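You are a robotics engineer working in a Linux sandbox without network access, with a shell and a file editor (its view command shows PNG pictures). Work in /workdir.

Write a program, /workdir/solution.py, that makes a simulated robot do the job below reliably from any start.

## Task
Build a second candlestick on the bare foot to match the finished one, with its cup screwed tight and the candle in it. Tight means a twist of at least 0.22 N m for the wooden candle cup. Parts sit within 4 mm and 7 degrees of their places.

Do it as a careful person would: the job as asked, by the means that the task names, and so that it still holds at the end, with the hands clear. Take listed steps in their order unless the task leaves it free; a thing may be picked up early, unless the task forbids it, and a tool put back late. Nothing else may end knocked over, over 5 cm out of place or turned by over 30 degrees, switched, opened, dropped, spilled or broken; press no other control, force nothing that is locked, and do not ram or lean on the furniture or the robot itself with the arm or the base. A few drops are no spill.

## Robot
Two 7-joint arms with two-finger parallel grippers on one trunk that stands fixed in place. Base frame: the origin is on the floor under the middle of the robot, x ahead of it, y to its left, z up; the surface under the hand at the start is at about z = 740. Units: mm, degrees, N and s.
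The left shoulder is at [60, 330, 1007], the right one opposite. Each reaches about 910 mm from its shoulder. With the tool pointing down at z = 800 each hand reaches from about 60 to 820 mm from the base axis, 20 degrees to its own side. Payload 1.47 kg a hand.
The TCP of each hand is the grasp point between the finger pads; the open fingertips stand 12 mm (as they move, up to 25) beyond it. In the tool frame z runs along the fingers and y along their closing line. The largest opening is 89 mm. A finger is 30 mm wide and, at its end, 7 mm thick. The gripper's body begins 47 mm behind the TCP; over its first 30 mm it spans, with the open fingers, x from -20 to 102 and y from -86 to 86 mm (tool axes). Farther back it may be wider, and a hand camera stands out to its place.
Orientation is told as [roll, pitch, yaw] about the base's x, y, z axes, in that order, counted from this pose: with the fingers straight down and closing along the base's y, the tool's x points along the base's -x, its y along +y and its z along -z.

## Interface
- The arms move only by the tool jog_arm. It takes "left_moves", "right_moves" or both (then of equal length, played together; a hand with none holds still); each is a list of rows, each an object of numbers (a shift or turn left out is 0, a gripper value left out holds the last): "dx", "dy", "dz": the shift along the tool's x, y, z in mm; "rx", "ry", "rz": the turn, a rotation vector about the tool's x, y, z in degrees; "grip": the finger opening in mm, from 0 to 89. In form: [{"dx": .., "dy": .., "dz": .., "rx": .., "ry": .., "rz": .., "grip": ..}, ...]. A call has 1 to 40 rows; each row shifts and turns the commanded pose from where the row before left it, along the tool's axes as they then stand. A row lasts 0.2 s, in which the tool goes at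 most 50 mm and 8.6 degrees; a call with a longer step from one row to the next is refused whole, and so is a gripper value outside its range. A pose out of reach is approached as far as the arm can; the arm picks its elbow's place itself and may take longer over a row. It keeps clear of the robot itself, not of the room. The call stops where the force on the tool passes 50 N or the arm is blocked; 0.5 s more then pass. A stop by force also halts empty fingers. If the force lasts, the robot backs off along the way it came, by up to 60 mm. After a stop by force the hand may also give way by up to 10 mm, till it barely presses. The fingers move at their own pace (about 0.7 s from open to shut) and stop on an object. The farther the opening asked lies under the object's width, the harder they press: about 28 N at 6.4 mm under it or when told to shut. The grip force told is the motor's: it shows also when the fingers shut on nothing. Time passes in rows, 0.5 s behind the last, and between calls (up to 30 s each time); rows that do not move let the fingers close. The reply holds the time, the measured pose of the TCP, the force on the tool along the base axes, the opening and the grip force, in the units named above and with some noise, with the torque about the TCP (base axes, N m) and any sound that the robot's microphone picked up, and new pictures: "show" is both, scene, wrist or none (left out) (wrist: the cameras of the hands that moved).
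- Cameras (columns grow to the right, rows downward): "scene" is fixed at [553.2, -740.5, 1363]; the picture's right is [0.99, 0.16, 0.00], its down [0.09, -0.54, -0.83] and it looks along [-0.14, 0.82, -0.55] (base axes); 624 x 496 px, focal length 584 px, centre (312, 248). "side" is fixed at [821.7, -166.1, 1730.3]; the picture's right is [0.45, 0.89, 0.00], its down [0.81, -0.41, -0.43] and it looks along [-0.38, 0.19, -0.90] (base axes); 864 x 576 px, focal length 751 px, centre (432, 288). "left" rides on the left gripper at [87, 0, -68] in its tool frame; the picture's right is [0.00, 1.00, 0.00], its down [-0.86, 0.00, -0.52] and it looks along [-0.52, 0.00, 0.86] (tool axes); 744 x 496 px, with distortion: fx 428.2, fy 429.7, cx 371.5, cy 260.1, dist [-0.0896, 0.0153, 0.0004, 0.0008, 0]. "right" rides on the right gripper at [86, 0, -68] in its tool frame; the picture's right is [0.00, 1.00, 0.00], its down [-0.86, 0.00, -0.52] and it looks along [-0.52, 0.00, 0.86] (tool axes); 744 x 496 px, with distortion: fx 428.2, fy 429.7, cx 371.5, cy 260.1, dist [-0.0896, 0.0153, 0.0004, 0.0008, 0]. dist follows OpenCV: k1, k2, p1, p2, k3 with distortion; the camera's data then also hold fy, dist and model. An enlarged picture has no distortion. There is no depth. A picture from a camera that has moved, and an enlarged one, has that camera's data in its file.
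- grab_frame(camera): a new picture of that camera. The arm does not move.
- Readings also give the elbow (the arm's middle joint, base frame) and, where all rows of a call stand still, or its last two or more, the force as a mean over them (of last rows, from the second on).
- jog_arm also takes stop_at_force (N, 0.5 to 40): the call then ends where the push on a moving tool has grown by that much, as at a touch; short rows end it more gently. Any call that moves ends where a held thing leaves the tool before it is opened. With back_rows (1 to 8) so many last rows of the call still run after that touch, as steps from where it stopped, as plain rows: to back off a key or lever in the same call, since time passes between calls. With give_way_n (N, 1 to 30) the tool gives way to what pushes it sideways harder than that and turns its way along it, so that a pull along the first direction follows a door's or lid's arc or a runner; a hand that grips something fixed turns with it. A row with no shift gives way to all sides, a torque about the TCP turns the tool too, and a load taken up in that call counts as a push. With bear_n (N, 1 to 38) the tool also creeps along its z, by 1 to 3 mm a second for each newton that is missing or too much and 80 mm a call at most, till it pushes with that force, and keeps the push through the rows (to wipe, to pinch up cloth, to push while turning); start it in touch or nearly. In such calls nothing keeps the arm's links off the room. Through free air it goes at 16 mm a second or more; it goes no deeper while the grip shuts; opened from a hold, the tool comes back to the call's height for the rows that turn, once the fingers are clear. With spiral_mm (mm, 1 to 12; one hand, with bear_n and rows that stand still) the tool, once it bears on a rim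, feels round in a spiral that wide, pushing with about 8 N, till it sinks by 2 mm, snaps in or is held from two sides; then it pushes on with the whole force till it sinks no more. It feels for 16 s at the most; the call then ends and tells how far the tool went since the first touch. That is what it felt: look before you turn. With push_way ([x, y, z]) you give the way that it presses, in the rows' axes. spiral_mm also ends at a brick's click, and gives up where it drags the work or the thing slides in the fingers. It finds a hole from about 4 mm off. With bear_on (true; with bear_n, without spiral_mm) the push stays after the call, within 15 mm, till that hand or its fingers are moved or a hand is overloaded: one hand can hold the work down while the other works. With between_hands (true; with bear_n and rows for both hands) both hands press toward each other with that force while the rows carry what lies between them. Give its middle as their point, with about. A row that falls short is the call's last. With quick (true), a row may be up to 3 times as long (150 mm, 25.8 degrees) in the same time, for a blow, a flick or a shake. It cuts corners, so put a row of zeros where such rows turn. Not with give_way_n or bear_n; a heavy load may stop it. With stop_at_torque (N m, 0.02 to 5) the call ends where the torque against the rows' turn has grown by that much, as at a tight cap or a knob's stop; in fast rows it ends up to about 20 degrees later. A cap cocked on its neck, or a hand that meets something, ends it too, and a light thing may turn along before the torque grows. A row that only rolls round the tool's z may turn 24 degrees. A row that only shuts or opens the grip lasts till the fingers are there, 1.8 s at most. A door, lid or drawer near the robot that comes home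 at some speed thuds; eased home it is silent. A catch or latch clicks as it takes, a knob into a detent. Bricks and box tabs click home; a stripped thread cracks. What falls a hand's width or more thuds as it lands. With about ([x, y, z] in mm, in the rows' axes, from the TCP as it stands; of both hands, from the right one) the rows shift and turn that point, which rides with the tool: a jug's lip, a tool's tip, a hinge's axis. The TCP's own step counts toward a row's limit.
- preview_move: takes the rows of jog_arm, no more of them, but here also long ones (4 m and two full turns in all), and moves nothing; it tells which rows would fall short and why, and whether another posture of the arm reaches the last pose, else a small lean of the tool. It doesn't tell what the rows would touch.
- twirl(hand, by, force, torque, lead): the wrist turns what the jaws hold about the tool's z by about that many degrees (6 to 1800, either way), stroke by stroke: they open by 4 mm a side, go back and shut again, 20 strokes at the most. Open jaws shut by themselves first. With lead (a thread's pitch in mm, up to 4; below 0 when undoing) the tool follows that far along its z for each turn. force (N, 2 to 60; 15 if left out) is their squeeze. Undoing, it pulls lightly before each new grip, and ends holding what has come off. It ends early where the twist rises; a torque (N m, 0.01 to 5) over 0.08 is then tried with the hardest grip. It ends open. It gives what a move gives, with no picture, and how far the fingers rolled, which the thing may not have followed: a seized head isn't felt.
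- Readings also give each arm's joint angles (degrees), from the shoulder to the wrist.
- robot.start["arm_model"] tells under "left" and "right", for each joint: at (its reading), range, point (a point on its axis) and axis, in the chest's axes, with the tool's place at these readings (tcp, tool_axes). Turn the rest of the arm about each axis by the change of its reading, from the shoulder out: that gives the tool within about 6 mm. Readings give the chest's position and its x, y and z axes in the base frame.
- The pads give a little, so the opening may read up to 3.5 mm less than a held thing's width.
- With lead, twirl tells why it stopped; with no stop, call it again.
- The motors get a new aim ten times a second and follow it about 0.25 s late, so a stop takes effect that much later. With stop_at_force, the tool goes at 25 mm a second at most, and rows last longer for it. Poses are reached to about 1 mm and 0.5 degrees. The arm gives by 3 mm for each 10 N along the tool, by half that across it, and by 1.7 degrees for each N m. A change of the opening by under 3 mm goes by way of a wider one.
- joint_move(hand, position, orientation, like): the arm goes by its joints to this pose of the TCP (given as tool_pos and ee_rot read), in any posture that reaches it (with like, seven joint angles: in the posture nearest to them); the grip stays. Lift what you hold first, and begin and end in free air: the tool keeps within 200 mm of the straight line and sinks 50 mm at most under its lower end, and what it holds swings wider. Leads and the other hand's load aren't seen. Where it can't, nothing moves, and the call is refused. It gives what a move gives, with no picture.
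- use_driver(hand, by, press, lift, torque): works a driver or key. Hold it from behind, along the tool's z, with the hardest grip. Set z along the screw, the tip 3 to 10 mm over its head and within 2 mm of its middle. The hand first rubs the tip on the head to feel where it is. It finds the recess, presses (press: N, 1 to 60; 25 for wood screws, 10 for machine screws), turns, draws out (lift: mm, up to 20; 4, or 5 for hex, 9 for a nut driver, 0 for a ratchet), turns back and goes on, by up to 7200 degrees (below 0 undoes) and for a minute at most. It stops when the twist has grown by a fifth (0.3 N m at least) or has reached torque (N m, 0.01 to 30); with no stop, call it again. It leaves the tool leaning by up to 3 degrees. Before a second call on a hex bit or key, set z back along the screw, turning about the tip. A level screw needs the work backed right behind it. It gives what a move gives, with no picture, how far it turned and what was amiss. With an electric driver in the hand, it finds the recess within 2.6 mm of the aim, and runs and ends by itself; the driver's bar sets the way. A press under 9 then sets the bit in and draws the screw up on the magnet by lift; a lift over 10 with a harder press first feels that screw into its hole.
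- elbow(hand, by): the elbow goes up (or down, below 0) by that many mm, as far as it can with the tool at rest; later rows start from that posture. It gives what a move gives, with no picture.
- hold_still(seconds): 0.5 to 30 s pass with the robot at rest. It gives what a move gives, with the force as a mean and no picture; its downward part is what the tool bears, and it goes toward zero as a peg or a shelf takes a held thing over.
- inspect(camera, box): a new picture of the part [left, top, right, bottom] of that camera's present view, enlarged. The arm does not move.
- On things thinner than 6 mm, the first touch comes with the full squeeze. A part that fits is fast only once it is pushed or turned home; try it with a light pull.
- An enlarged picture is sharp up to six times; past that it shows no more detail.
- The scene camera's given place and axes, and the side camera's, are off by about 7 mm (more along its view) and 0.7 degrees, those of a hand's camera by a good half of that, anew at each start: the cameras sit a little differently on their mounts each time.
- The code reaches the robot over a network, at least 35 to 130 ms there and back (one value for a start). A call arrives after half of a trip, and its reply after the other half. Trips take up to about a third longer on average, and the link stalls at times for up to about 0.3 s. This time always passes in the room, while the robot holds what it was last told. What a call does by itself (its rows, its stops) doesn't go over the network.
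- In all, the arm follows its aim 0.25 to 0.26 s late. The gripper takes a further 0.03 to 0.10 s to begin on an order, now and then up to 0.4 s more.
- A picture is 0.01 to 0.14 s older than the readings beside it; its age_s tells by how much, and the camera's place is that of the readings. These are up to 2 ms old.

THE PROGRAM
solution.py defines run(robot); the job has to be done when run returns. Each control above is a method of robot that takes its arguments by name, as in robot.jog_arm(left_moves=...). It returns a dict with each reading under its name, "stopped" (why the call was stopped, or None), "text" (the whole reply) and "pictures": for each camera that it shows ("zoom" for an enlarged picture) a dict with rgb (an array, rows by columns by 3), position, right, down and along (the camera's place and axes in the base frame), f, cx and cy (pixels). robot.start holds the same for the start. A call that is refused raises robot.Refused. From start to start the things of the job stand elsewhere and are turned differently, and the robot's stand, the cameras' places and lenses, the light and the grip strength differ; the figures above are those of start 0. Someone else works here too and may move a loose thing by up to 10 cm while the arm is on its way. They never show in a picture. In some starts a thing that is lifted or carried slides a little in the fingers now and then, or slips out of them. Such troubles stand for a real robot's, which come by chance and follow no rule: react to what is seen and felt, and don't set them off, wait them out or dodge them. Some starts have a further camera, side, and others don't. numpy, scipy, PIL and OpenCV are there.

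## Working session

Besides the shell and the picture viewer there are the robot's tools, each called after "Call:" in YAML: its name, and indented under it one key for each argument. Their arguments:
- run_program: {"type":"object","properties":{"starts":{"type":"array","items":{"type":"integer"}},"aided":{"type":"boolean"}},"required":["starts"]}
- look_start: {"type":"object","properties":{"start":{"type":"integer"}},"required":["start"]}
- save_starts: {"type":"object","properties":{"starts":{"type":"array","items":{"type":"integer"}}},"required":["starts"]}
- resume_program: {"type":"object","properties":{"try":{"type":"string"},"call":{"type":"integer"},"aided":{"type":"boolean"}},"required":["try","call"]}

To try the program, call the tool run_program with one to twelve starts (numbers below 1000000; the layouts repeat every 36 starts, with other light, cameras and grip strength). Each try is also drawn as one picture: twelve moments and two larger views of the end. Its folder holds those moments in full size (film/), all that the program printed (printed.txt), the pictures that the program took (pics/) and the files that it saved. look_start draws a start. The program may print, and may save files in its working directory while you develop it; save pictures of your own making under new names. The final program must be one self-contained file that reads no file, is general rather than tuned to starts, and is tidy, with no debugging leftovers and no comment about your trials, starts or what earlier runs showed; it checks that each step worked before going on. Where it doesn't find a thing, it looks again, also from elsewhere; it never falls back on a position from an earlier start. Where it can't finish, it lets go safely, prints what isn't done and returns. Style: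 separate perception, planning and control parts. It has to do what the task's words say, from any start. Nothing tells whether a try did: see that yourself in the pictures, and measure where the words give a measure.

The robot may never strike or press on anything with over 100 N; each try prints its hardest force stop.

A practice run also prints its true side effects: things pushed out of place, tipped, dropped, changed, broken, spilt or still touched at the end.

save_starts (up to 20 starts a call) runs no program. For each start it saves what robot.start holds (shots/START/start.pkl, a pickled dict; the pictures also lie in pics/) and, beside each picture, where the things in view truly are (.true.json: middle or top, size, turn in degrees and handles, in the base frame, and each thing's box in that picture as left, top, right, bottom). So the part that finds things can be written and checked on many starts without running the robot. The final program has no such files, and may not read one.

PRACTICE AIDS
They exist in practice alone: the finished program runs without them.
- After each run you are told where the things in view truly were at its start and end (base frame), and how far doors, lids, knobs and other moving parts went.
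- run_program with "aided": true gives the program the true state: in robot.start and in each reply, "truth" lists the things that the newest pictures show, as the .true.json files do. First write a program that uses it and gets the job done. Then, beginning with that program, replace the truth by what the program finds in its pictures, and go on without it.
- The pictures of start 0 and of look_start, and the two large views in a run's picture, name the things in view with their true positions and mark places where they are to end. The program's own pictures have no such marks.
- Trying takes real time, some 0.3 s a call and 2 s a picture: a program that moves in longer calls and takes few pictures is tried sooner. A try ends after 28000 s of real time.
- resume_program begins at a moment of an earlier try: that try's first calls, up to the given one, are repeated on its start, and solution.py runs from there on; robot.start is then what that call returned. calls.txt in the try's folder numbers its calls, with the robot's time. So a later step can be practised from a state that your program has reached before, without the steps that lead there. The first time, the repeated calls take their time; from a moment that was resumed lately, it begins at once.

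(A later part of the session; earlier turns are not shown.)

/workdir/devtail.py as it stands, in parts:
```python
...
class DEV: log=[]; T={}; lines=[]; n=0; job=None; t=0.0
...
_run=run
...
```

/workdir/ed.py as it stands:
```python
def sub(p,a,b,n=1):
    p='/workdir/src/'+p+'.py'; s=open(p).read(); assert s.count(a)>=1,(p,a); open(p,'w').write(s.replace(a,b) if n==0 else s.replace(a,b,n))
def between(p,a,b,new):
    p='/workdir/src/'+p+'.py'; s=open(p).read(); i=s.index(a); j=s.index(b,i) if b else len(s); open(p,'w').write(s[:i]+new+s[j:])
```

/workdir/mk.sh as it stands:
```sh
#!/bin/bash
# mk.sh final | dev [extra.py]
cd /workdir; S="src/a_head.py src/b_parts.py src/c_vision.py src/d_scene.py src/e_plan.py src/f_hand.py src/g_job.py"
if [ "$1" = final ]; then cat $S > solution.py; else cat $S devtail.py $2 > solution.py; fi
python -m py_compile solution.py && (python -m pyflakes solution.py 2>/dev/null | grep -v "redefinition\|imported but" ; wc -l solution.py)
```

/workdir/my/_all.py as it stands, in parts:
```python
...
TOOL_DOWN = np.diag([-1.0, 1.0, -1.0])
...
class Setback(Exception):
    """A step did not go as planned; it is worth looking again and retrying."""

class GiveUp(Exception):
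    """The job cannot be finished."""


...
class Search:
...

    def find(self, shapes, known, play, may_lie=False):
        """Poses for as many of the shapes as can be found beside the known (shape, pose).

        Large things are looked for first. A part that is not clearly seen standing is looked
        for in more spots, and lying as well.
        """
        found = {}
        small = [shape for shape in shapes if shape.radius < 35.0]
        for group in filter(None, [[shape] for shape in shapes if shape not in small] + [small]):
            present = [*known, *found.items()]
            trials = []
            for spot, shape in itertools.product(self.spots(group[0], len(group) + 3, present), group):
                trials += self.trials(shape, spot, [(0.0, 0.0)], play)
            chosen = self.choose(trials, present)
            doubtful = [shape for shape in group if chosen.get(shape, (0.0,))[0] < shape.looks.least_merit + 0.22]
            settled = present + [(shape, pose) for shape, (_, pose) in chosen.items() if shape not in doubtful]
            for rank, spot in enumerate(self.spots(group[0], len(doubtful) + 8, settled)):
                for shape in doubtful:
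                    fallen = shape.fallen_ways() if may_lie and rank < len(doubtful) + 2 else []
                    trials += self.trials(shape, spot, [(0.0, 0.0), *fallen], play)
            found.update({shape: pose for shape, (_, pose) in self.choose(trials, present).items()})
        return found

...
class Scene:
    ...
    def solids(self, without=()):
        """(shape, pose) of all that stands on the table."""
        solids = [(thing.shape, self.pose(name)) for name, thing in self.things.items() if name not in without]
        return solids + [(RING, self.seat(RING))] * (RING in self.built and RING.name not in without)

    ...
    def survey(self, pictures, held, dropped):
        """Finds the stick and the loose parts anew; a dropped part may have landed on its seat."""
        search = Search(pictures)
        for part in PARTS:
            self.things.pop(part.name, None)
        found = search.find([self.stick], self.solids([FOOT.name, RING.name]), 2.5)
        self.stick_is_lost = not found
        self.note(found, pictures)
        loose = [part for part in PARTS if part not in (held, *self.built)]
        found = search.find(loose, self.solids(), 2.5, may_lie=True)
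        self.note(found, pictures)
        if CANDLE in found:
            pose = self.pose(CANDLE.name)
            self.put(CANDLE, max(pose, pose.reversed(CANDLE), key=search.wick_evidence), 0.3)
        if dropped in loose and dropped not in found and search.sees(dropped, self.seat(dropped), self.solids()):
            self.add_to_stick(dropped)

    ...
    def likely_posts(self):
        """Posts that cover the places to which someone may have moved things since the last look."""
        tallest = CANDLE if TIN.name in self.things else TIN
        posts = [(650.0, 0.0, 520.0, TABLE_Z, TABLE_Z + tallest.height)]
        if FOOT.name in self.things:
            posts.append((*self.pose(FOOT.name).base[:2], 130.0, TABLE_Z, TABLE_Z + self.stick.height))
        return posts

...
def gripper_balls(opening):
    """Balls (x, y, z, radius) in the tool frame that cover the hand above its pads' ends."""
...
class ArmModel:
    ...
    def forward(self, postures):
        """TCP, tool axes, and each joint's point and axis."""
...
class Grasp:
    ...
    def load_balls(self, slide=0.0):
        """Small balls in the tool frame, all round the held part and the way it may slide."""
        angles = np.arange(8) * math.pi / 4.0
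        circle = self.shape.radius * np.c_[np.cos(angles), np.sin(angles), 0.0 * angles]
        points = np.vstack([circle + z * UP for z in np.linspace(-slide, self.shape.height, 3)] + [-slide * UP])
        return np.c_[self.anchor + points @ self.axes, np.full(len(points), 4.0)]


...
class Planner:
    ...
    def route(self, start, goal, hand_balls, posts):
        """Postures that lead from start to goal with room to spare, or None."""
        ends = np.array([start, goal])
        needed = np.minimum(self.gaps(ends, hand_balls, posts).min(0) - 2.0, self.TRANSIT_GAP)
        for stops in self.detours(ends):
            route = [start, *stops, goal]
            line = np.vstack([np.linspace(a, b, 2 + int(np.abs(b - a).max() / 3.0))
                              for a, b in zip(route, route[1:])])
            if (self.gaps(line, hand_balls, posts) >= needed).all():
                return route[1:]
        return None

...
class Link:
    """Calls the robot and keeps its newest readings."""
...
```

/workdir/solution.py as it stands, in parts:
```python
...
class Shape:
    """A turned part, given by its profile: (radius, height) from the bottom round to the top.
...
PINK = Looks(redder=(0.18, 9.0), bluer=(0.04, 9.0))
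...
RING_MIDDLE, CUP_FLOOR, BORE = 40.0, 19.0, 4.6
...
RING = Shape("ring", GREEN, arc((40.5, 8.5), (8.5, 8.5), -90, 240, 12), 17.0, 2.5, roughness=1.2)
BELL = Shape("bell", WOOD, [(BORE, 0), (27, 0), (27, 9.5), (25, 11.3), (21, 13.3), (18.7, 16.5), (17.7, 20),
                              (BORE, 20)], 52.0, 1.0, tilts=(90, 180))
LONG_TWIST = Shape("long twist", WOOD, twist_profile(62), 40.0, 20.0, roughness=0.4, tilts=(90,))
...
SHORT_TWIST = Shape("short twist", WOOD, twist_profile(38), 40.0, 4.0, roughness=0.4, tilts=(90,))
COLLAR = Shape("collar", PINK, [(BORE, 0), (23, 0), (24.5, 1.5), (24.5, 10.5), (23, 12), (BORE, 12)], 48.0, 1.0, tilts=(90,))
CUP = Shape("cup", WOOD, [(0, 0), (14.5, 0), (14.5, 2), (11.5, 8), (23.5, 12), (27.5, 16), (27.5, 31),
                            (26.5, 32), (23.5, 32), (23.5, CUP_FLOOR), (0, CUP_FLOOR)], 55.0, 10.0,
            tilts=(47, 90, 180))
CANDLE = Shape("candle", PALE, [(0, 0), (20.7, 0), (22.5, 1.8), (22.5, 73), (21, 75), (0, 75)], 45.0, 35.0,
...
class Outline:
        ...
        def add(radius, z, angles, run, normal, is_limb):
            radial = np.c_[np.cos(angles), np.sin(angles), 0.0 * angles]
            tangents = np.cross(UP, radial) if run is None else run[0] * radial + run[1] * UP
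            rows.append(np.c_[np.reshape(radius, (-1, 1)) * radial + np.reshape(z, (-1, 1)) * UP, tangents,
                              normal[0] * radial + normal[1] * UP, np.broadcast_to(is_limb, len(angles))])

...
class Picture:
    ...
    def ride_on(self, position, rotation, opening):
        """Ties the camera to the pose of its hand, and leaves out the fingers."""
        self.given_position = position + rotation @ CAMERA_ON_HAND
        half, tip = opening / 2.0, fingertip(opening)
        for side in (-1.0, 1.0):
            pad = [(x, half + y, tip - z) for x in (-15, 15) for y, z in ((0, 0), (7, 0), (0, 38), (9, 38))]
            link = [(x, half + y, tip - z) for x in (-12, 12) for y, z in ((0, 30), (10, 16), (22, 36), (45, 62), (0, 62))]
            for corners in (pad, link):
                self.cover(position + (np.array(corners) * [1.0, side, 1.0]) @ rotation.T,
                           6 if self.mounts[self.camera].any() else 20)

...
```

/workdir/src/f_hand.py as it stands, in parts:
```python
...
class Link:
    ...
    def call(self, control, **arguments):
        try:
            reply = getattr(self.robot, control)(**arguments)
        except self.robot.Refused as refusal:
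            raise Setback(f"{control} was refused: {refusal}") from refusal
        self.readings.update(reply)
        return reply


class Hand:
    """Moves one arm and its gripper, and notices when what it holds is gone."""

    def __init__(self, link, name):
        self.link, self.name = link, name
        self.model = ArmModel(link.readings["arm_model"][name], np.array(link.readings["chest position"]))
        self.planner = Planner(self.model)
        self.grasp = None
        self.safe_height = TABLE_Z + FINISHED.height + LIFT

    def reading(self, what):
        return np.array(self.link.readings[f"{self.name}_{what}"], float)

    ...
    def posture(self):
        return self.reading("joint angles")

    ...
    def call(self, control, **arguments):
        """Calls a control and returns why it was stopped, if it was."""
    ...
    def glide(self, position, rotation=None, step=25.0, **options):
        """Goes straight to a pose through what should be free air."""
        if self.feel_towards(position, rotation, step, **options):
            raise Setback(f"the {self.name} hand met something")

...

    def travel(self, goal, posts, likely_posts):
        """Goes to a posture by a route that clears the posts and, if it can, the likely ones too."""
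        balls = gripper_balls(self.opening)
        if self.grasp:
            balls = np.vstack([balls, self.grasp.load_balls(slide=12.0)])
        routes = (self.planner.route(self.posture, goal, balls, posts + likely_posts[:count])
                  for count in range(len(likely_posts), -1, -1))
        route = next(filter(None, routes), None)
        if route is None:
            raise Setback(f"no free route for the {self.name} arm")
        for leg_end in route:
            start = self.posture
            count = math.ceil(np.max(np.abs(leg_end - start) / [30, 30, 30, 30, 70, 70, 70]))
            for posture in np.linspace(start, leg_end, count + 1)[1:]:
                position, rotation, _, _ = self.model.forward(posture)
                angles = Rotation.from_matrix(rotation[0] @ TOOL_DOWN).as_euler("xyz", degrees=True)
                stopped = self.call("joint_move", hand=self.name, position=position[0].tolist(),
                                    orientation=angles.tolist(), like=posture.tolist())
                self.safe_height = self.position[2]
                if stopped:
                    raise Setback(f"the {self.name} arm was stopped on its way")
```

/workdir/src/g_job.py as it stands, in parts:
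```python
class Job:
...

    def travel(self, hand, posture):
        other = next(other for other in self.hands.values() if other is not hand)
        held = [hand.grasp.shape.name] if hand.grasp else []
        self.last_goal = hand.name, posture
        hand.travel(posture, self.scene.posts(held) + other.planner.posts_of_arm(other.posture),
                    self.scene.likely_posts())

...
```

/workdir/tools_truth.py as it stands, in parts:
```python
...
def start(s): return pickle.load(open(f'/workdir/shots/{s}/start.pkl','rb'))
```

View /workdir/my/one.png

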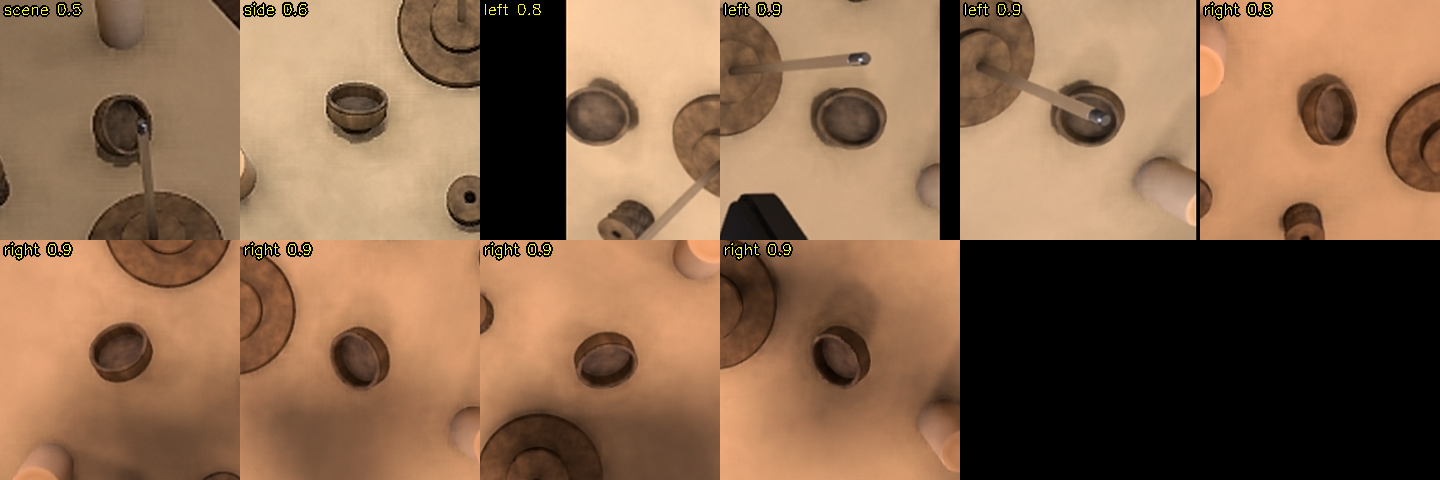

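```bash
cd /workdir
cat > /tmp/e.py <<'E'
from ed import *
sub('d_scene','''    def find(self, shapes, known, play, may_lie=False):
        """Poses for as many of the shapes as can be found beside the known (shape, pose).

        Large things are looked for first. A part that is not clearly seen standing is looked
        for in more spots, and lying as well.
        """''','''    def find(self, shapes, known, play, may_lie=False, dropped=None):
        """Poses for as many of the shapes as can be found beside the known (shape, pose).

        Large things are looked for first. A part that may have been dropped, or is not clearly
        seen standing, is looked for in more spots, and lying as well.
        """''')
sub('d_scene','''            doubtful = [shape for shape in group if chosen.get(shape, (0.0,))[0] < shape.looks.least_merit + 0.22]
''','''            doubtful = [shape for shape in group
                        if shape is dropped or chosen.get(shape, (0.0,))[0] < shape.looks.least_merit + 0.22]
''')
sub('d_scene','''found = search.find(loose, self.solids(), 2.5, may_lie=True)''','''found = search.find(loose, self.solids(), 2.5, may_lie=True, dropped=dropped)''')
sub('a_head','''class GiveUp(Exception):''','''class Refusal(Setback):
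    """The robot would not carry out a call, and nothing has moved."""


class GiveUp(Exception):''')
sub('f_hand','raise Setback(f"{control} was refused','raise Refusal(f"{control} was refused')
s=open('src/f_hand.py').read()
i=s.index('    def travel(self')
s=s[:i]+'''    def travel(self, goal, posts, likely_posts):
        """Goes to a posture; where the robot refuses a step, it is jogged and the rest planned anew."""
        for _ in range(10):
            steps = self.steps_to(goal, posts, likely_posts)
            try:
                while steps:
                    self.swing_to(steps[0])
                    steps.pop(0)
            except Refusal:
                self.trace_to(steps.pop(0))
            if not steps:
                return
        raise Setback(f"the {self.name} arm did not get through")

    def steps_to(self, goal, posts, likely_posts):
        """Postures along a route that clears the posts and, if it can, the likely ones too."""
        balls = gripper_balls(self.opening)
        if self.grasp:
            balls = np.vstack([balls, self.grasp.load_balls(slide=12.0)])
        routes = (self.planner.route(self.posture, goal, balls, posts + likely_posts[:count])
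                  for count in range(len(likely_posts), -1, -1))
        route = next(filter(None, routes), None)
        if route is None:
            raise Setback(f"no free route for the {self.name} arm")
        return [posture for start, end in zip(route, route[1:]) for posture in np.linspace(
            start, end, 1 + math.ceil(np.max(np.abs(end - start) / self.LONGEST_SWING)))[1:]]

    def swing_to(self, posture):
        (position,), (rotation,), _, _ = self.model.forward(posture)
        angles = Rotation.from_matrix(rotation @ TOOL_DOWN).as_euler("xyz", degrees=True)
        stopped = self.call("joint_move", hand=self.name, position=position.tolist(),
                            orientation=angles.tolist(), like=posture.tolist())
        self.safe_height = self.position[2]
        if stopped:
            raise Setback(f"the {self.name} arm was stopped on its way")

    def trace_to(self, posture):
        """Jogs the tool along the curve on which the joints would have taken it."""
        positions, rotations, _, _ = self.model.forward(np.linspace(self.posture, posture, 5)[1:])
        for position, rotation in zip(positions, rotations):
            self.glide(position, rotation, stop_at_force=10.0)
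            self.safe_height = self.position[2]


'''
s=s.replace('''    """Moves one arm and its gripper, and notices when what it holds is gone."""
''','''    """Moves one arm and its gripper, and notices when what it holds is gone."""

    LONGEST_SWING = np.array([30.0, 30.0, 30.0, 30.0, 70.0, 70.0, 70.0])
''')
open('src/f_hand.py','w').write(s)
sub('e_plan','''                return route[1:]''','''                return route''')
E
python /tmp/e.py 2>&1 || PYTHONPATH=. python /tmp/e.py; grep -n "\.route(" *.py src/*.py | grep -v "^solution\|^exp"; tail -c 300 src/f_hand.py | cat -A | tail -5; head -c 200 src/g_job.py
```

```text
src/f_hand.py:152:        routes = (self.planner.route(self.posture, goal, balls, posts + likely_posts[:count])
        for position, rotation in zip(positions, rotations):$
            self.glide(position, rotation, stop_at_force=10.0)$
            self.safe_height = self.position[2]$
$
$
class Job:
    """Builds the candlestick step by step, and looks at the table anew after every setback."""

    MOST_STEPS = 70
    MOST_SETBACKS = 14
    HOVER = 45.0
    TIGHTENING_TORQUE = 0.38
   
```

```bash
cd /workdir && grep -c "class Refusal" src/a_head.py; awk 'length>120{print FILENAME":"FNR": "length}' src/*.py; cat > x_refuse.py <<'E'

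_call=Link.call
def _refusing(self,control,**k):
    if control=='joint_move' and DEV.job.hands[k['hand']].grasp and len(DEV.job.scene.built)%2==REFUSE_PARITY[0]:
        raise Refusal('fake refusal')
    return _call(self,control,**k)
Link.call=_refusing
REFUSE_PARITY=[0]
def experiment(robot):
    REFUSE_PARITY[0]=int(abs(robot.start['left_tool_pos'][0])*10)%2
    _run(robot)
    print('setbacks',len(DEV.job.tactics.failures),'fake',sum('fake' in l for l in DEV.lines))
E
./mk.sh dev x_refuse.py
```

```text
1
src/b_parts.py:80: 125
src/c_vision.py:144: 123
1964 solution.py
```

Call:
run_program:
  starts: [108,109,110,111]
  aided: true

```text
start 108: the program ran to its end; ended at 702 s after 448 calls; force stops 0; side effects: none; picture: runs/028_start108/film.png
truly, at the start (base frame, mm): candlestick foot middle [596.0, 72.0, 840.0], turned 93.0 degrees; boxwood ring middle [798.0, 161.0, 748.0], turned -39.0 degrees; turned bell middle [426.0, -200.0, 750.0], turned -64.0 degrees; long twist middle [387.0, 185.0, 771.0], turned 81.0 degrees; wooden bead middle [508.0, 250.0, 753.0], turned -7.0 degrees; short twist middle [576.0, -104.0, 759.0], turned -95.0 degrees; wooden collar middle [470.0, 105.0, 746.0], turned 114.0 degrees; small pillar candle middle [728.0, -6.0, 777.0], turned 127.0 degrees; wooden candle cup middle [595.0, 188.0, 756.0], turned -14.0 degrees; finished candlestick middle [848.0, 0.0, 881.0], turned -90.0 degrees
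truly, at the end (base frame, mm): candlestick foot middle [595.0, 70.0, 840.0], turned 82.0 degrees; boxwood ring middle [597.0, 68.0, 762.0], turned -87.0 degrees; turned bell middle [595.0, 69.0, 780.0], turned -34.0 degrees; long twist middle [594.0, 69.0, 821.0], turned 49.0 degrees; wooden bead middle [595.0, 69.0, 865.0], turned -37.0 degrees; short twist middle [595.0, 70.0, 897.0], turned -87.0 degrees; wooden collar middle [595.0, 69.0, 922.0], turned 94.0 degrees; small pillar candle middle [595.0, 69.0, 984.0], turned 147.0 degrees; wooden candle cup middle [595.0, 70.0, 944.0], turned -36.0 degrees
setbacks 0 fake 12
END t 702.0 calls 448 cpu 69 left []

start 109: the program ran to its end; ended at 720 s after 462 calls; force stops 0; side effects: none; picture: runs/028_start109/film.png
truly, at the start (base frame, mm): candlestick foot middle [633.0, 52.0, 840.0], turned 35.0 degrees; boxwood ring middle [387.0, -73.0, 748.0], turned -116.0 degrees; turned bell middle [451.0, -363.0, 750.0], turned -66.0 degrees; long twist middle [508.0, 42.0, 771.0], turned -20.0 degrees; wooden bead middle [556.0, 248.0, 753.0], turned -32.0 degrees; short twist middle [633.0, -155.0, 759.0], turned 159.0 degrees; wooden collar middle [378.0, 39.0, 746.0], turned -169.0 degrees; small pillar candle middle [428.0, -268.0, 777.0], turned 30.0 degrees; wooden candle cup middle [324.0, -189.0, 756.0], turned 92.0 degrees; finished candlestick middle [748.0, -150.0, 881.0], turned -90.0 degrees; wood stain tin middle [818.0, -390.0, 799.0], turned -70.0 degrees
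truly, at the end (base frame, mm): candlestick foot middle [636.0, 49.0, 840.0], turned 35.0 degrees; boxwood ring middle [636.0, 49.0, 762.0], turned -75.0 degrees; turned bell middle [636.0, 49.0, 780.0], turned -46.0 degrees; long twist middle [635.0, 49.0, 821.0], turned -19.0 degrees; wooden bead middle [635.0, 49.0, 865.0], turned -57.0 degrees; short twist middle [635.0, 49.0, 897.0], turned -171.0 degrees; wooden collar middle [635.0, 49.0, 922.0], turned -168.0 degrees; small pillar candle middle [635.0, 49.0, 984.0], turned 81.0 degrees; wooden candle cup middle [636.0, 49.0, 944.0], turned 138.0 degrees
setbacks 0 fake 16
END t 719.8 calls 462 cpu 69 left []

start 110: the program ran to its end; ended at 1084 s after 671 calls; force stops 0; side effects: none; picture: runs/028_start110/film.png
truly, at the start (base frame, mm): candlestick foot middle [669.0, 156.0, 840.0], turned 40.0 degrees; boxwood ring middle [862.0, 243.0, 748.0], turned 18.0 degrees; turned bell middle [605.0, -56.0, 750.0], turned 56.0 degrees; long twist middle [695.0, 318.0, 771.0], turned -113.0 degrees; wooden bead middle [688.0, -81.0, 753.0], turned -72.0 degrees; short twist middle [823.0, 82.0, 759.0], turned -135.0 degrees; wooden collar middle [686.0, 415.0, 746.0], turned 125.0 degrees; small pillar candle middle [825.0, -74.0, 777.0], turned -25.0 degrees; wooden candle cup middle [618.0, -197.0, 756.0], turned -170.0 degrees
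truly, at the end (base frame, mm): candlestick foot middle [668.0, 159.0, 840.0], turned 39.0 degrees; boxwood ring middle [667.0, 160.0, 762.0], turned -2.0 degrees; turned bell middle [669.0, 159.0, 780.0], turned 74.0 degrees; long twist middle [669.0, 159.0, 821.0], turned -125.0 degrees; wooden bead middle [668.0, 160.0, 865.0], turned -43.0 degrees; short twist middle [668.0, 160.0, 897.0], turned -122.0 degrees; wooden collar middle [668.0, 160.0, 922.0], turned 119.0 degrees; small pillar candle middle [669.0, 159.0, 984.0], turned -8.0 degrees; wooden candle cup middle [668.0, 159.0, 944.0], turned -68.0 degrees
Setback: the collar slipped out of the left hand.
Setback: the cup slipped out of the left hand.
Setback: the cup slipped out of the left hand.
setbacks 3 fake 16
END t 1084.3 calls 670 cpu 129 left []

start 111: the program ran to its end; ended at 581 s after 367 calls; force stops 0; side effects: none; picture: runs/028_start111/film.png
truly, at the start (base frame, mm): candlestick foot middle [461.0, -101.0, 840.0], turned -122.0 degrees; boxwood ring middle [729.0, 123.0, 748.0], turned 119.0 degrees; turned bell middle [457.0, -253.0, 750.0], turned 37.0 degrees; long twist middle [685.0, 270.0, 771.0], turned -117.0 degrees; wooden bead middle [429.0, 317.0, 753.0], turned 113.0 degrees; short twist middle [738.0, -227.0, 759.0], turned 158.0 degrees; wooden collar middle [516.0, 79.0, 746.0], turned 63.0 degrees; small pillar candle middle [629.0, -71.0, 777.0], turned -179.0 degrees; wooden candle cup middle [625.0, -251.0, 756.0], turned 129.0 degrees
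truly, at the end (base frame, mm): candlestick foot middle [461.0, -101.0, 840.0], turned -122.0 degrees; boxwood ring middle [462.0, -100.0, 762.0], turned 86.0 degrees; turned bell middle [461.0, -101.0, 780.0], turned 56.0 degrees; long twist middle [460.0, -101.0, 821.0], turned -179.0 degrees; wooden bead middle [107.0, -203.0, 59.0], turned 101.0 degrees; short twist middle [738.0, -227.0, 759.0], turned 158.0 degrees; wooden collar middle [516.0, 79.0, 746.0], turned 63.0 degrees; small pillar candle middle [629.0, -71.0, 777.0], turned -179.0 degrees; wooden candle cup middle [625.0, -251.0, 756.0], turned 129.0 degrees
Setback: the bead slipped out of the left hand.
Stopping: could not find the bead. Not done: put the bead on, put the short twist on, put the collar on, put the cup on, put the candle on, screw the cup tight.
Traceback (most recent call last):
  File "solution.py", line 1884, in run
    job.build()
    ~~~~~~~~~^^
  File "solution.py", line 1574, in build
    self.survey()
    ~~~~~~~~~~~^^
  File "solution.py", line 1909, in w
    r=g(*a,**k)
  File "solution.py", line 1684, in survey
    raise GiveUp(f"could not find the {' and the '.join(shape.name for shape in missing)}")
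<run_path>.GiveUp: could not find the bead

setbacks 1 fake 7
END t 580.6 calls 367 cpu 121 left ['put the bead on', 'put the short twist on', 'put the collar on', 'put the cup on', 'put the candle on', 'screw the cup tight']
```

```bash
cd /workdir && grep -n "APPROACH wooden\|APPROACH bead" runs/028_start111/trace.txt; awk '/APPROACH bead/{f=1} f{print}' runs/028_start111/trace.txt | cut -c1-230 | head -42; echo; grep -h -B3 "slipped" runs/02[0-8]*/trace.txt | grep -v "^--" | cut -c1-200 | grep -v "hold_" | head -120
```

```text
217: 193  315.3 APPROACH bead left lean 40 heading 60.0 [428.5 318.1 740. ] [ 20.5 -11.9   0.  153.  -57.9  48.5 -55.7]
 193  315.3 APPROACH bead left lean 40 heading 60.0 [428.5 318.1 740. ] [ 20.5 -11.9   0.  153.  -57.9  48.5 -55.7]
 194  317.4    l grip74  [ 462.7  -95.1 1022.3] op 73.7 F [0.6 0.4 0.6] Tz -0.04 J7 86.5  
 195  318.4    l joint  [ 462.2  -95.  1082.2] op 73.7 F [-1.  -0.2 -0.6] Tz -0.03 J7 92.0  
 196  320.2    l joint  [462.6  57.2 990.1] op 73.7 F [0.2 0.2 0.2] Tz -0.01 J7 39.3  
 197  321.9    l joint  [450.9 206.1 950.4] op 73.7 F [-0.1  0.1 -0.1] Tz 0.0 J7 -13.4  
 198  323.7    l joint  [426.1 314.5 929.2] op 73.7 F [-0.1  0.3 -0.2] Tz -0.02 J7 -66.6  
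 199  324.7    l joint  [426.6 313.9 869.4] op 73.7 F [-0.2 -1.6 -0.1] Tz 0.06 J7 -55.4  
 200  327.5    l jog3 {'stop_at_forc': 8.0} [425.4 315.1 813.3] op 73.7 F [ 0.9 -0.2  0.4] Tz 0.03 J7 -44.0  
 202  328.6    pic left
 202  328.6   FIT bead sup 0.81 vis 1.00 shift [-0.1 -2.4  0.9] swing 0.0 seen [428.4 315.7 753.9] true [429.0, 317.0, 753.0] tilt 0 yaw 113.0
 202  328.6   CONFIRM bead err [0.1 0.3] true [429.0, 317.0, 753.0] tilt 0 yaw 113.0
 203  331.0    l jog2 {'stop_at_forc': 8.0} [426.7 312.9 769.8] op 73.7 F [ 0.   0.1 -0.3] Tz -0.02 J7 -33.8  
 205  332.1    pic left
 205  332.1   FIT bead sup 1.00 vis 1.00 shift [-1.  -1.4  0.4] swing 0.0 seen [428.1 315.9 753.4] true [429.0, 317.0, 753.0] tilt 0 yaw 113.0
 205  332.1   CONFIRM bead err [-0.1  0. ] true [429.0, 317.0, 753.0] tilt 0 yaw 113.0
 206  333.8    l grip0  [427.1 313.4 770. ] op 51.3 F [ 0.4 -0.1  0. ] Tz 0.02 J7 -33.9  
 207  335.6    l jog6  [427.8 312.  870.5] op 51.3 F [ 0.  -0.7 -1.1] Tz 0.0 J7 -56.4 lvl 100.5 
 207  335.6 MOUNT bead heading 0.0 [ 56.5   7.2   0.  112.2 -47.4  46.7 -94.1]
 208  336.5    l joint  [427.9 312.4 931.1] op 51.3 F [0.  1.2 0.5] Tz -0.02 J7 -67.2 lvl 161.1 
 209  338.5    l joint  [490.6 115.4 999.8] op 0.0 F [0.6 0.4 0.6] Tz 0.0 J7 -83.7 lvl 229.7 stopped (left hand): the held thing left the tool; the commanded pose is no heard: thud, thud
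 210  340.0 SETBACK the bead slipped out of the left hand
 210  340.0 SURVEY
 211  341.0    l grip10  [490.6 115.5 999.7] op 10.0 F [ 0.1 -0.3 -0.2] Tz -0.01 J7 -83.7  
 212  341.9    r grip71  [ 323.7 -453.1 1093.5] op 71.6 F [0.4 0.5 0.2] Tz -0.01 J7 -118.8  
 213  343.1    l joint  [ 480.7  294.2 1035.7] op 10.0 F [-0.2  0.3  0.7] Tz 0.0 J7 -95.8  
 214  345.0    l joint  [ 407.8  409.1 1063.5] op 10.0 F [0.1 0.6 1.1] Tz 0.0 J7 -108.1  
 215  346.1    l joint  [ 323.7  452.4 1093.9] op 10.0 F [ 0.  -0.2 -0.3] Tz 0.01 J7 -118.7  
 216  346.1    pic scene
 217  346.1    pic side
 218  348.4    l grip89  [ 323.8  453.4 1093.5] op 88.7 F [ 0.1 -0.5  0.1] Tz -0.05 J7 -118.8  
 219  349.6    l joint  [ 355.   363.9 1147.8] op 88.7 F [-0.8 -0.4  0.2] Tz -0.01 J7 -141.7  
 220  350.8    l joint  [ 348.9  268.2 1200.2] op 88.7 F [-0.3  0.3 -0.7] Tz -0.02 J7 -165.4  
 222  351.8    pic left
 223  353.4    l joint  [ 438.4  216.7 1184.9] op 88.7 F [ 0.8  1.1 -0.4] Tz 0.02 J7 -127.3  
 224  355.0    l joint  [ 537.8  188.  1159.6] op 88.7 F [ 0.  -0.2 -0.2] Tz 0.03 J7 -88.9  
 226  356.0    pic left
 227  358.1    l joint  [ 518.   180.8 1138.1] op 88.7 F [-0.4  0.3  0.6] Tz 0.0 J7 -27.5  
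 228  360.0    l joint  [ 500.2  149.  1156.4] op 88.7 F [ 0.2  0.  -0.1] Tz 0.02 J7 33.4  
 230  361.1    pic left
 231  362.7    l joint  [ 516.3  148.7 1144. ] op 88.7 F [ 0.9  0.7 -0.2] Tz 0.03 J7 73.7  
 232  364.2    l joint  [ 519.   150.4 1140.3] op 88.7 F [ 0.4 -0.7 -0.1] Tz 0.0 J7 115.6  
 234  365.3    pic left

 192  289.0   CONFIRM long twist err [-0.7  0. ] true [542.0, 272.0, 771.0] tilt 0 yaw -23.0
 193  291.1    r grip0  [535.8 271.2 787.9] op 39.3 F [0.  0.2 0.5] Tz -0.01 J7 -95.1  
 194  293.3    r jog6  [535.8 271.  890.1] op 0.2 F [ 0.1 -0.4 -0.6] Tz -0.01 J7 -102.9 lvl 102.2 stopped in row 6 (right hand): the held thing left the tool; the commanded 
 195  294.8 SETBACK the long twist slipped out of the right hand
 187  300.2   CONFIRM bead err [-0.1  0.8] true [715.0, 238.0, 753.0] tilt 0 yaw 5.0
 188  302.0    l grip0  [712.8 242.7 769. ] op 50.5 F [ 0.1 -0.5  0. ] Tz -0.01 J7 68.9  
 189  304.4    l jog6  [713.  242.9 870. ] op 0.0 F [-0.3 -1.1  0. ] Tz -0.01 J7 79.6 lvl 101.0 stopped in row 6 (left hand): the held thing left the tool; the commanded p
 190  305.9 SETBACK the bead slipped out of the left hand
  71  116.1   CONFIRM ring err [-0.  -0.7] true [679.0, 183.0, 748.0] tilt 0 yaw -170.0
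  72  117.7    l grip0  [642.2 167.2 772.1] op 16.9 F [0.4 1.  0.7] Tz -0.02 J7 62.0  
  73  119.7    l jog6  [641.3 167.7 869.6] op 0.0 F [ 0.  -1.3 -0.4] Tz -0.01 J7 77.7 lvl 97.4 stopped in row 6 (left hand): the held thing left the tool; the commanded p
  74  121.3 SETBACK the ring slipped out of the left hand
 395  646.8   CONFIRM short twist err [-0.4  1.8] true [797.0, -184.0, 759.0] tilt 0 yaw -58.0
 396  648.4    r grip0  [ 793.3 -179.1  773.3] op 40.5 F [-0.2  0.8  1.2] Tz -0.01 J7 -81.6  
 397  650.4    r jog6  [ 794.6 -178.4  868.4] op 0.0 F [0.  0.6 0.6] Tz 0.0 J7 -87.8 lvl 95.1 stopped in row 6 (right hand): the held thing left the tool; the commanded 
 398  652.0 SETBACK the short twist slipped out of the right hand
 154  247.3    l jog1 {'stop_at_forc': 6.0} [ 477.8 -187.7  787.2] op 78.7 F [-0.3  0.1 -0.6] Tz 0.02 J7 -144.9  
 155  248.8    l grip0  [ 477.8 -187.7  787.2] op 54.8 F [ 0.1  0.2 -0.7] Tz -0.01 J7 -144.9  
 156  251.5    l jog6  [ 477.3 -188.1  888.3] op 0.0 F [-1.   0.  -0.7] Tz 0.02 J7 -146.8 lvl 112.4 stopped in row 6 (left hand): the held thing left the tool; the commanded p
 157  253.1 SETBACK the cup slipped out of the left hand
 660 1039.4    l jog1 {'stop_at_forc': 6.0} [538.1 184.8 802.8] op 68.9 F [ 0.5 -0.5  0.8] Tz -0.02 J7 51.7  
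 661 1040.9    l grip0  [538.5 184.4 802.8] op 44.5 F [-0.9  0.   0.2] Tz 0.01 J7 51.7  
 662 1042.8    l jog6  [537.8 186.1 896. ] op 0.0 F [-0.7 -0.7  0.2] Tz 0.02 J7 65.1 lvl 93.2 stopped in row 6 (left hand): the held thing left the tool; the commanded p
 663 1044.4 SETBACK the candle slipped out of the left hand
 323  520.3    l joint  [618.6 197.4 953.3] op 38.7 F [0.  0.1 0.2] Tz 0.0 J7 113.4 lvl 207.8 
 324  521.2    l joint  [619.  196.8 894.5] op 32.3 F [-0.1  0.3 -0.6] Tz 0.03 J7 121.1 lvl 149.1  heard: thud
 325  522.3    l jog5 {'stop_at_forc': 6.0} [619.4 196.9 887.4] op 0.0 F [ 0.8 -0.3 -0.2] Tz -0.02 J7 121.2 lvl 141.9 stopped in row 1 (left hand): the held thing left the tool; the commanded p
 326  523.9 SETBACK the long twist slipped out of the left hand
 411  662.7    l jog1 {'stop_at_forc': 6.0} [671.3  83.5 770.3] op 73.9 F [ 0.4 -0.7 -0.4] Tz -0.02 J7 68.0  
 412  664.4    l grip0  [671.   83.2 770. ] op 49.8 F [-0.3  0.1  0.5] Tz 0.02 J7 68.0  
 413  667.0    l jog6  [671.   85.3 869.8] op 0.2 F [0.  0.4 0.3] Tz 0.02 J7 77.8 lvl 99.8 stopped in row 6 (left hand): the held thing left the tool; the commanded p
 414  668.5 SETBACK the bead slipped out of the left hand
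 301  483.8    l jog1 {'stop_at_forc': 6.0} [431.8  90.8 788.1] op 63.3 F [-0.3  0.3  0.4] Tz -0.01 J7 44.2  
 302  485.4    l grip0  [431.3  90.7 787.8] op 39.6 F [ 0.4  0.3 -0.7] Tz 0.01 J7 44.2  
 303  487.2    l jog6  [431.7  90.7 886.3] op 28.7 F [-0.6  0.1 -0.3] Tz 0.02 J7 63.5 lvl 98.5 
 303  487.2 SETBACK the long twist slipped out of the left hand
 107  172.7    r jog1 {'stop_at_forc': 6.0} [532.9  74.1 768.5] op 76.2 F [0.4 0.7 0.8] Tz 0.01 J7 -61.5  
 108  174.3    r grip0  [533.   74.2 768.9] op 52.6 F [-0.8 -0.5  0.6] Tz -0.02 J7 -61.5  
 109  176.4    r jog6  [536.2  75.6 870.5] op 0.1 F [ 0.1 -0.3  0.4] Tz 0.0 J7 -72.9 lvl 101.6 stopped in row 6 (right hand): the held thing left the tool; the commanded 
 110  178.0 SETBACK the bell slipped out of the right hand
 156  254.4    r jog1 {'stop_at_forc': 6.0} [613.5 107.2 788.3] op 64.5 F [-0.1  0.2  0. ] Tz 0.0 J7 -76.4  
 157  255.9    r grip0  [613.4 107.3 788.3] op 40.9 F [ 0.1 -0.6 -0.1] Tz 0.0 J7 -76.4  
 158  258.5    r jog6  [613.1 107.6 888.1] op 0.0 F [-0.3 -0.5  1.1] Tz -0.03 J7 -84.3 lvl 99.8 stopped in row 6 (right hand): the held thing left the tool; the commanded 
 159  260.1 SETBACK the long twist slipped out of the right hand
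 227  376.2    l jog1 {'stop_at_forc': 6.0} [613.9 111.8 774.1] op 63.8 F [0.6 0.7 0. ] Tz 0.01 J7 -148.3  
 228  377.4    l grip0  [613.9 111.7 774. ] op 41.0 F [0.1 0.2 0.8] Tz 0.02 J7 -148.2  
 229  379.6    l jog6  [614.9 112.1 876.6] op 0.1 F [-0.3  0.6 -0.4] Tz -0.01 J7 -144.6 lvl 122.7 stopped in row 6 (left hand): the held thing left the tool; the commanded p
 230  381.2 SETBACK the long twist slipped out of the left hand
  92  147.3    r jog1 {'stop_at_forc': 6.0} [515.7  35.8 770.8] op 40.1 F [ 0.   0.2 -0.7] Tz -0.01 J7 -57.1  
  93  148.3    r grip0  [515.7  35.7 770.7] op 17.9 F [ 0.5  0.1 -0.4] Tz 0.01 J7 -57.0  
  94  150.1    r jog6  [515.8  35.4 872.6] op 0.0 F [-0.1  0.4 -0.3] Tz 0.02 J7 -69.6 lvl 101.8 
  94  150.1 SETBACK the ring slipped out of the right hand
 198  335.7    l jog6  [686.4 -76.3 870.3] op 49.2 F [0.4 0.6 0.3] Tz -0.04 J7 95.2 lvl 101.2 
 198  335.7 MOUNT bead heading 290.0 [ -4.2  11.6   0.  105.   45.6  60.   83.2]
 199  336.8    l joint  [686.9 -76.8 870.3] op 0.0 F [ 0.6 -0.3 -0.1] Tz -0.01 J7 95.2 lvl 101.2 stopped (left hand): the held thing left the tool; the commanded pose is no heard: thud
 200  338.5 SETBACK the bead slipped out of the left hand
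 291  464.9    l jog1 {'stop_at_forc': 6.0} [680.9 265.4 787.7] op 63.4 F [-1.  -0.3  0.8] Tz -0.01 J7 -65.4  
 292  466.6    l grip0  [679.8 266.2 787.5] op 40.3 F [-0.5  0.7  1.1] Tz 0.01 J7 -65.0  
 293  469.1    l jog6  [679.4 265.6 887.8] op 0.0 F [ 0.6  0.4 -0.1] Tz -0.02 J7 -76.4 lvl 100.3 stopped in row 6 (left hand): the held thing left the tool; the commanded p
 294  470.6 SETBACK the long twist slipped out of the left hand
 223  360.5    l jog1 {'stop_at_forc': 6.0} [ 567.3 -167.1  780.7] op 68.6 F [ 1.   0.  -0.7] Tz 0.01 J7 -38.4  
 224  362.0    l grip0  [ 567.3 -166.9  780.6] op 44.8 F [0.4 0.1 0.8] Tz -0.03 J7 -38.2  
 225  364.1    l jog6  [ 566.9 -166.1  880.7] op 0.0 F [-1.2 -0.6  0.1] Tz 0.03 J7 -38.3 lvl 122.7 stopped in row 6 (left hand): the held thing left the tool; the commanded p
 226  365.7 SETBACK the candle slipped out of the left hand
 262  435.4    l jog2 {'stop_at_forc': 10.0} [682.7 417.5 990.6] op 39.7 F [0.  0.  0.5] Tz 0.02 J7 93.7 lvl 221.8  heard: thud
 262  435.4 SETBACK fake refusal
 263  436.4    l jog1 {'stop_at_forc': 10.0} [683.2 417.1 992.8] op 0.0 F [-0.1  0.4  0.3] Tz -0.03 J7 94.0 lvl 224.0 stopped in row 1 (left hand): the held thing left the tool; the commanded p
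 264  438.1 SETBACK the collar slipped out of the left hand
 374  596.7    l jog1 {'stop_at_forc': 6.0} [ 613.6 -196.6  776.6] op 69.3 F [-0.6 -0.7 -0.5] Tz 0.01 J7 -92.2  
 375  598.3    l grip0  [ 613.7 -196.4  776.4] op 54.3 F [ 0.5  0.  -0.1] Tz 0.01 J7 -92.2  
 376  600.4    l jog5  [ 611.8 -196.5  862.1] op 0.0 F [-0.1  0.3  0.5] Tz -0.01 J7 -98.2 lvl 85.7 stopped in row 5 (left hand): the held thing left the tool; the commanded p
 377  602.0 SETBACK the cup slipped out of the left hand
 445  716.1    l jog1 {'stop_at_forc': 6.0} [ 607.3 -198.9  775.7] op 68.6 F [0.6 0.  0.3] Tz 0.01 J7 -89.4  
 446  717.7    l grip0  [ 608.1 -198.8  776.2] op 54.8 F [-0.2  0.7 -0.1] Tz 0.0 J7 -89.6  
 447  719.7    l jog5  [ 607.9 -199.3  864.2] op 0.0 F [ 0.6 -0.4 -0.3] Tz -0.04 J7 -97.5 lvl 88.0 stopped in row 5 (left hand): the held thing left the tool; the commanded p
 448  721.3 SETBACK the cup slipped out of the left hand
 207  335.6 MOUNT bead heading 0.0 [ 56.5   7.2   0.  112.2 -47.4  46.7 -94.1]
 208  336.5    l joint  [427.9 312.4 931.1] op 51.3 F [0.  1.2 0.5] Tz -0.02 J7 -67.2 lvl 161.1 
 209  338.5    l joint  [490.6 115.4 999.8] op 0.0 F [0.6 0.4 0.6] Tz 0.0 J7 -83.7 lvl 229.7 stopped (left hand): the held thing left the tool; the commanded pose is no heard: thud, thud
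 210  340.0 SETBACK the bead slipped out of the left hand
```

View /workdir/runs/028_start111/film.png

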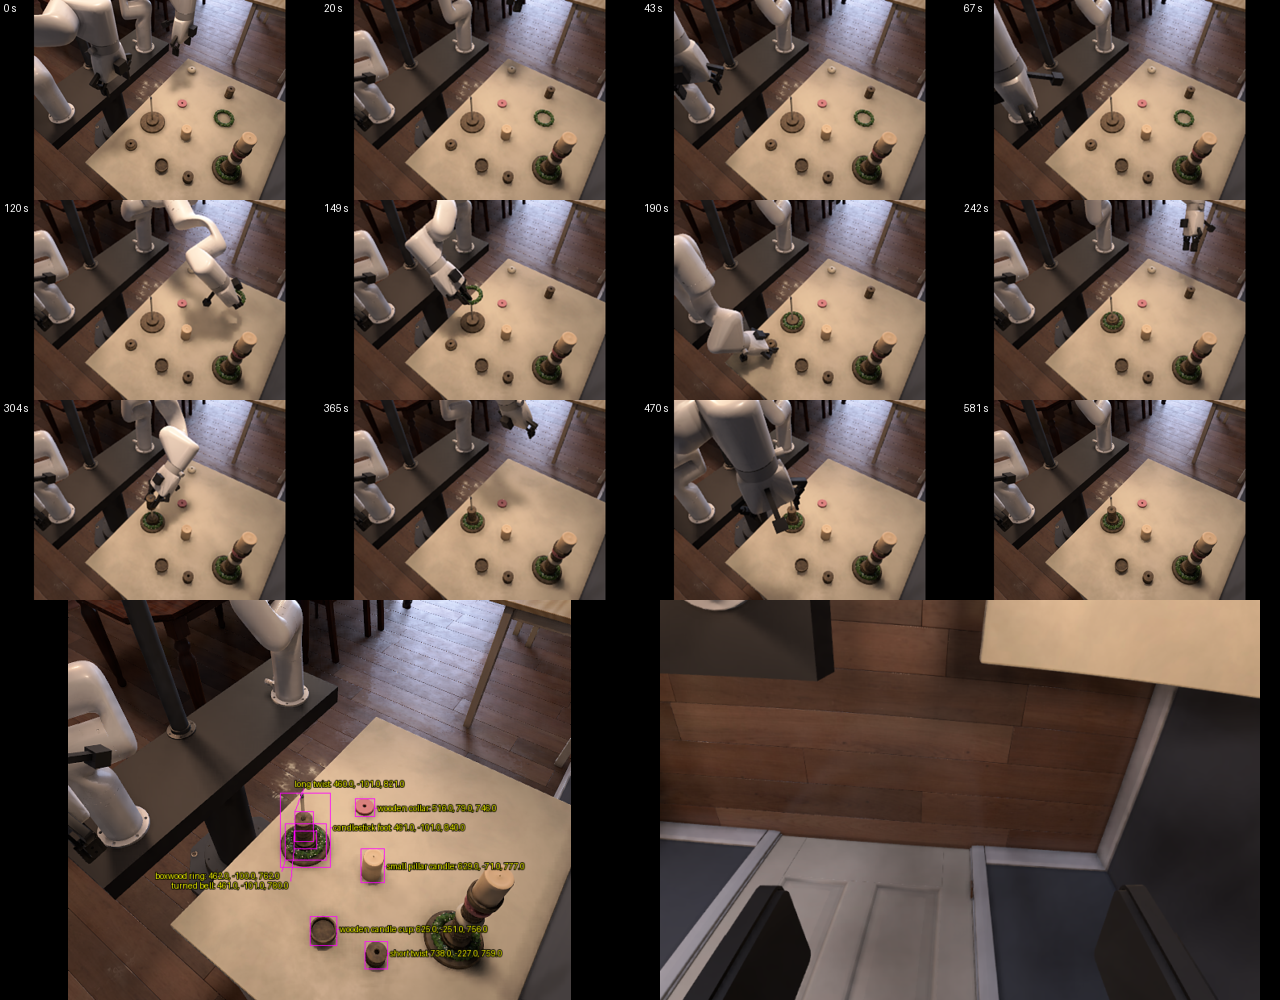

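```bash
cd /workdir
cat > /tmp/e.py <<'E'
from ed import *
sub('b_parts','''COLLAR = Shape("collar", PINK, [(BORE, 0), (23, 0), (24.5, 1.5), (24.5, 10.5), (23, 12), (BORE, 12)], 48.0, 1.0, tilts=(90,))''',
'''COLLAR = Shape("collar", PINK, [(BORE, 0), (23, 0), (24.5, 1.5), (24.5, 10.5), (23, 12), (BORE, 12)], 48.0, 1.0,
               tilts=(90,))''')
sub('b_parts','''(17.7, 20),
                              (BORE, 20)]''','''(17.7, 20),
                            (BORE, 20)]''')
sub('b_parts','''(27.5, 31),
                            (26.5, 32), (23.5, 32), (23.5, CUP_FLOOR), (0, CUP_FLOOR)], 55.0, 10.0,
            tilts=(47, 90, 180))''','''(27.5, 31),
                          (26.5, 32), (23.5, 32), (23.5, CUP_FLOOR), (0, CUP_FLOOR)], 55.0, 10.0,
            tilts=(47, 90, 180))''')
sub('c_vision','''            link = [(x, half + y, tip - z) for x in (-12, 12) for y, z in ((0, 30), (10, 16), (22, 36), (45, 62), (0, 62))]''',
'''            link = [(x, half + y, tip - z) for x in (-12, 12)
                    for y, z in ((0, 30), (10, 16), (22, 36), (45, 62), (0, 62))]''')
E
python /tmp/e.py; ./mk.sh final; awk 'length>120{print FILENAME":"FNR": "length}' solution.py; grep -n "print(\|open(\|truth\|#" solution.py | cut -c1-150; python - <<'E'
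import ast,re
s=open('/workdir/solution.py').read(); t=ast.parse(s)
names=set()
for n in ast.walk(t):
    if isinstance(n,(ast.FunctionDef,ast.ClassDef)): names.add(n.name)
    if isinstance(n,ast.Name) and n.id.isupper(): names.add(n.id)
    if isinstance(n,ast.Attribute) and isinstance(n.ctx,ast.Store): names.add(n.attr)
print([n for n in names if len(re.findall(r'\b'+n+r'\b',s))<2])
E
```

```text
1889 solution.py
54:# --------------------------------------------------------------------------------------
55:# The things of the job
56:# --------------------------------------------------------------------------------------
147:# The cup first rests on its thread. The finger inside the ring stops on the boss, and the ring
148:# drifts towards the fingers as it drops from there.
168:# --------------------------------------------------------------------------------------
169:# Perception: outlines in single pictures
170:# --------------------------------------------------------------------------------------
484:# --------------------------------------------------------------------------------------
485:# Perception: the table and what is on it
486:# --------------------------------------------------------------------------------------
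861:# --------------------------------------------------------------------------------------
862:# Planning
863:# --------------------------------------------------------------------------------------
1372:# --------------------------------------------------------------------------------------
1373:# Control
1374:# --------------------------------------------------------------------------------------
1570:    # The course of the job
1582:                print(f"Setback: {setback}.")
1646:    # Looking
1696:    # Moving about
1716:    # Handling
1834:    # The cup's thread
1888:        print(f"Stopping: {reason}. Not done: {', '.join(job.remaining()) or 'take the hands away'}.")
[]
```

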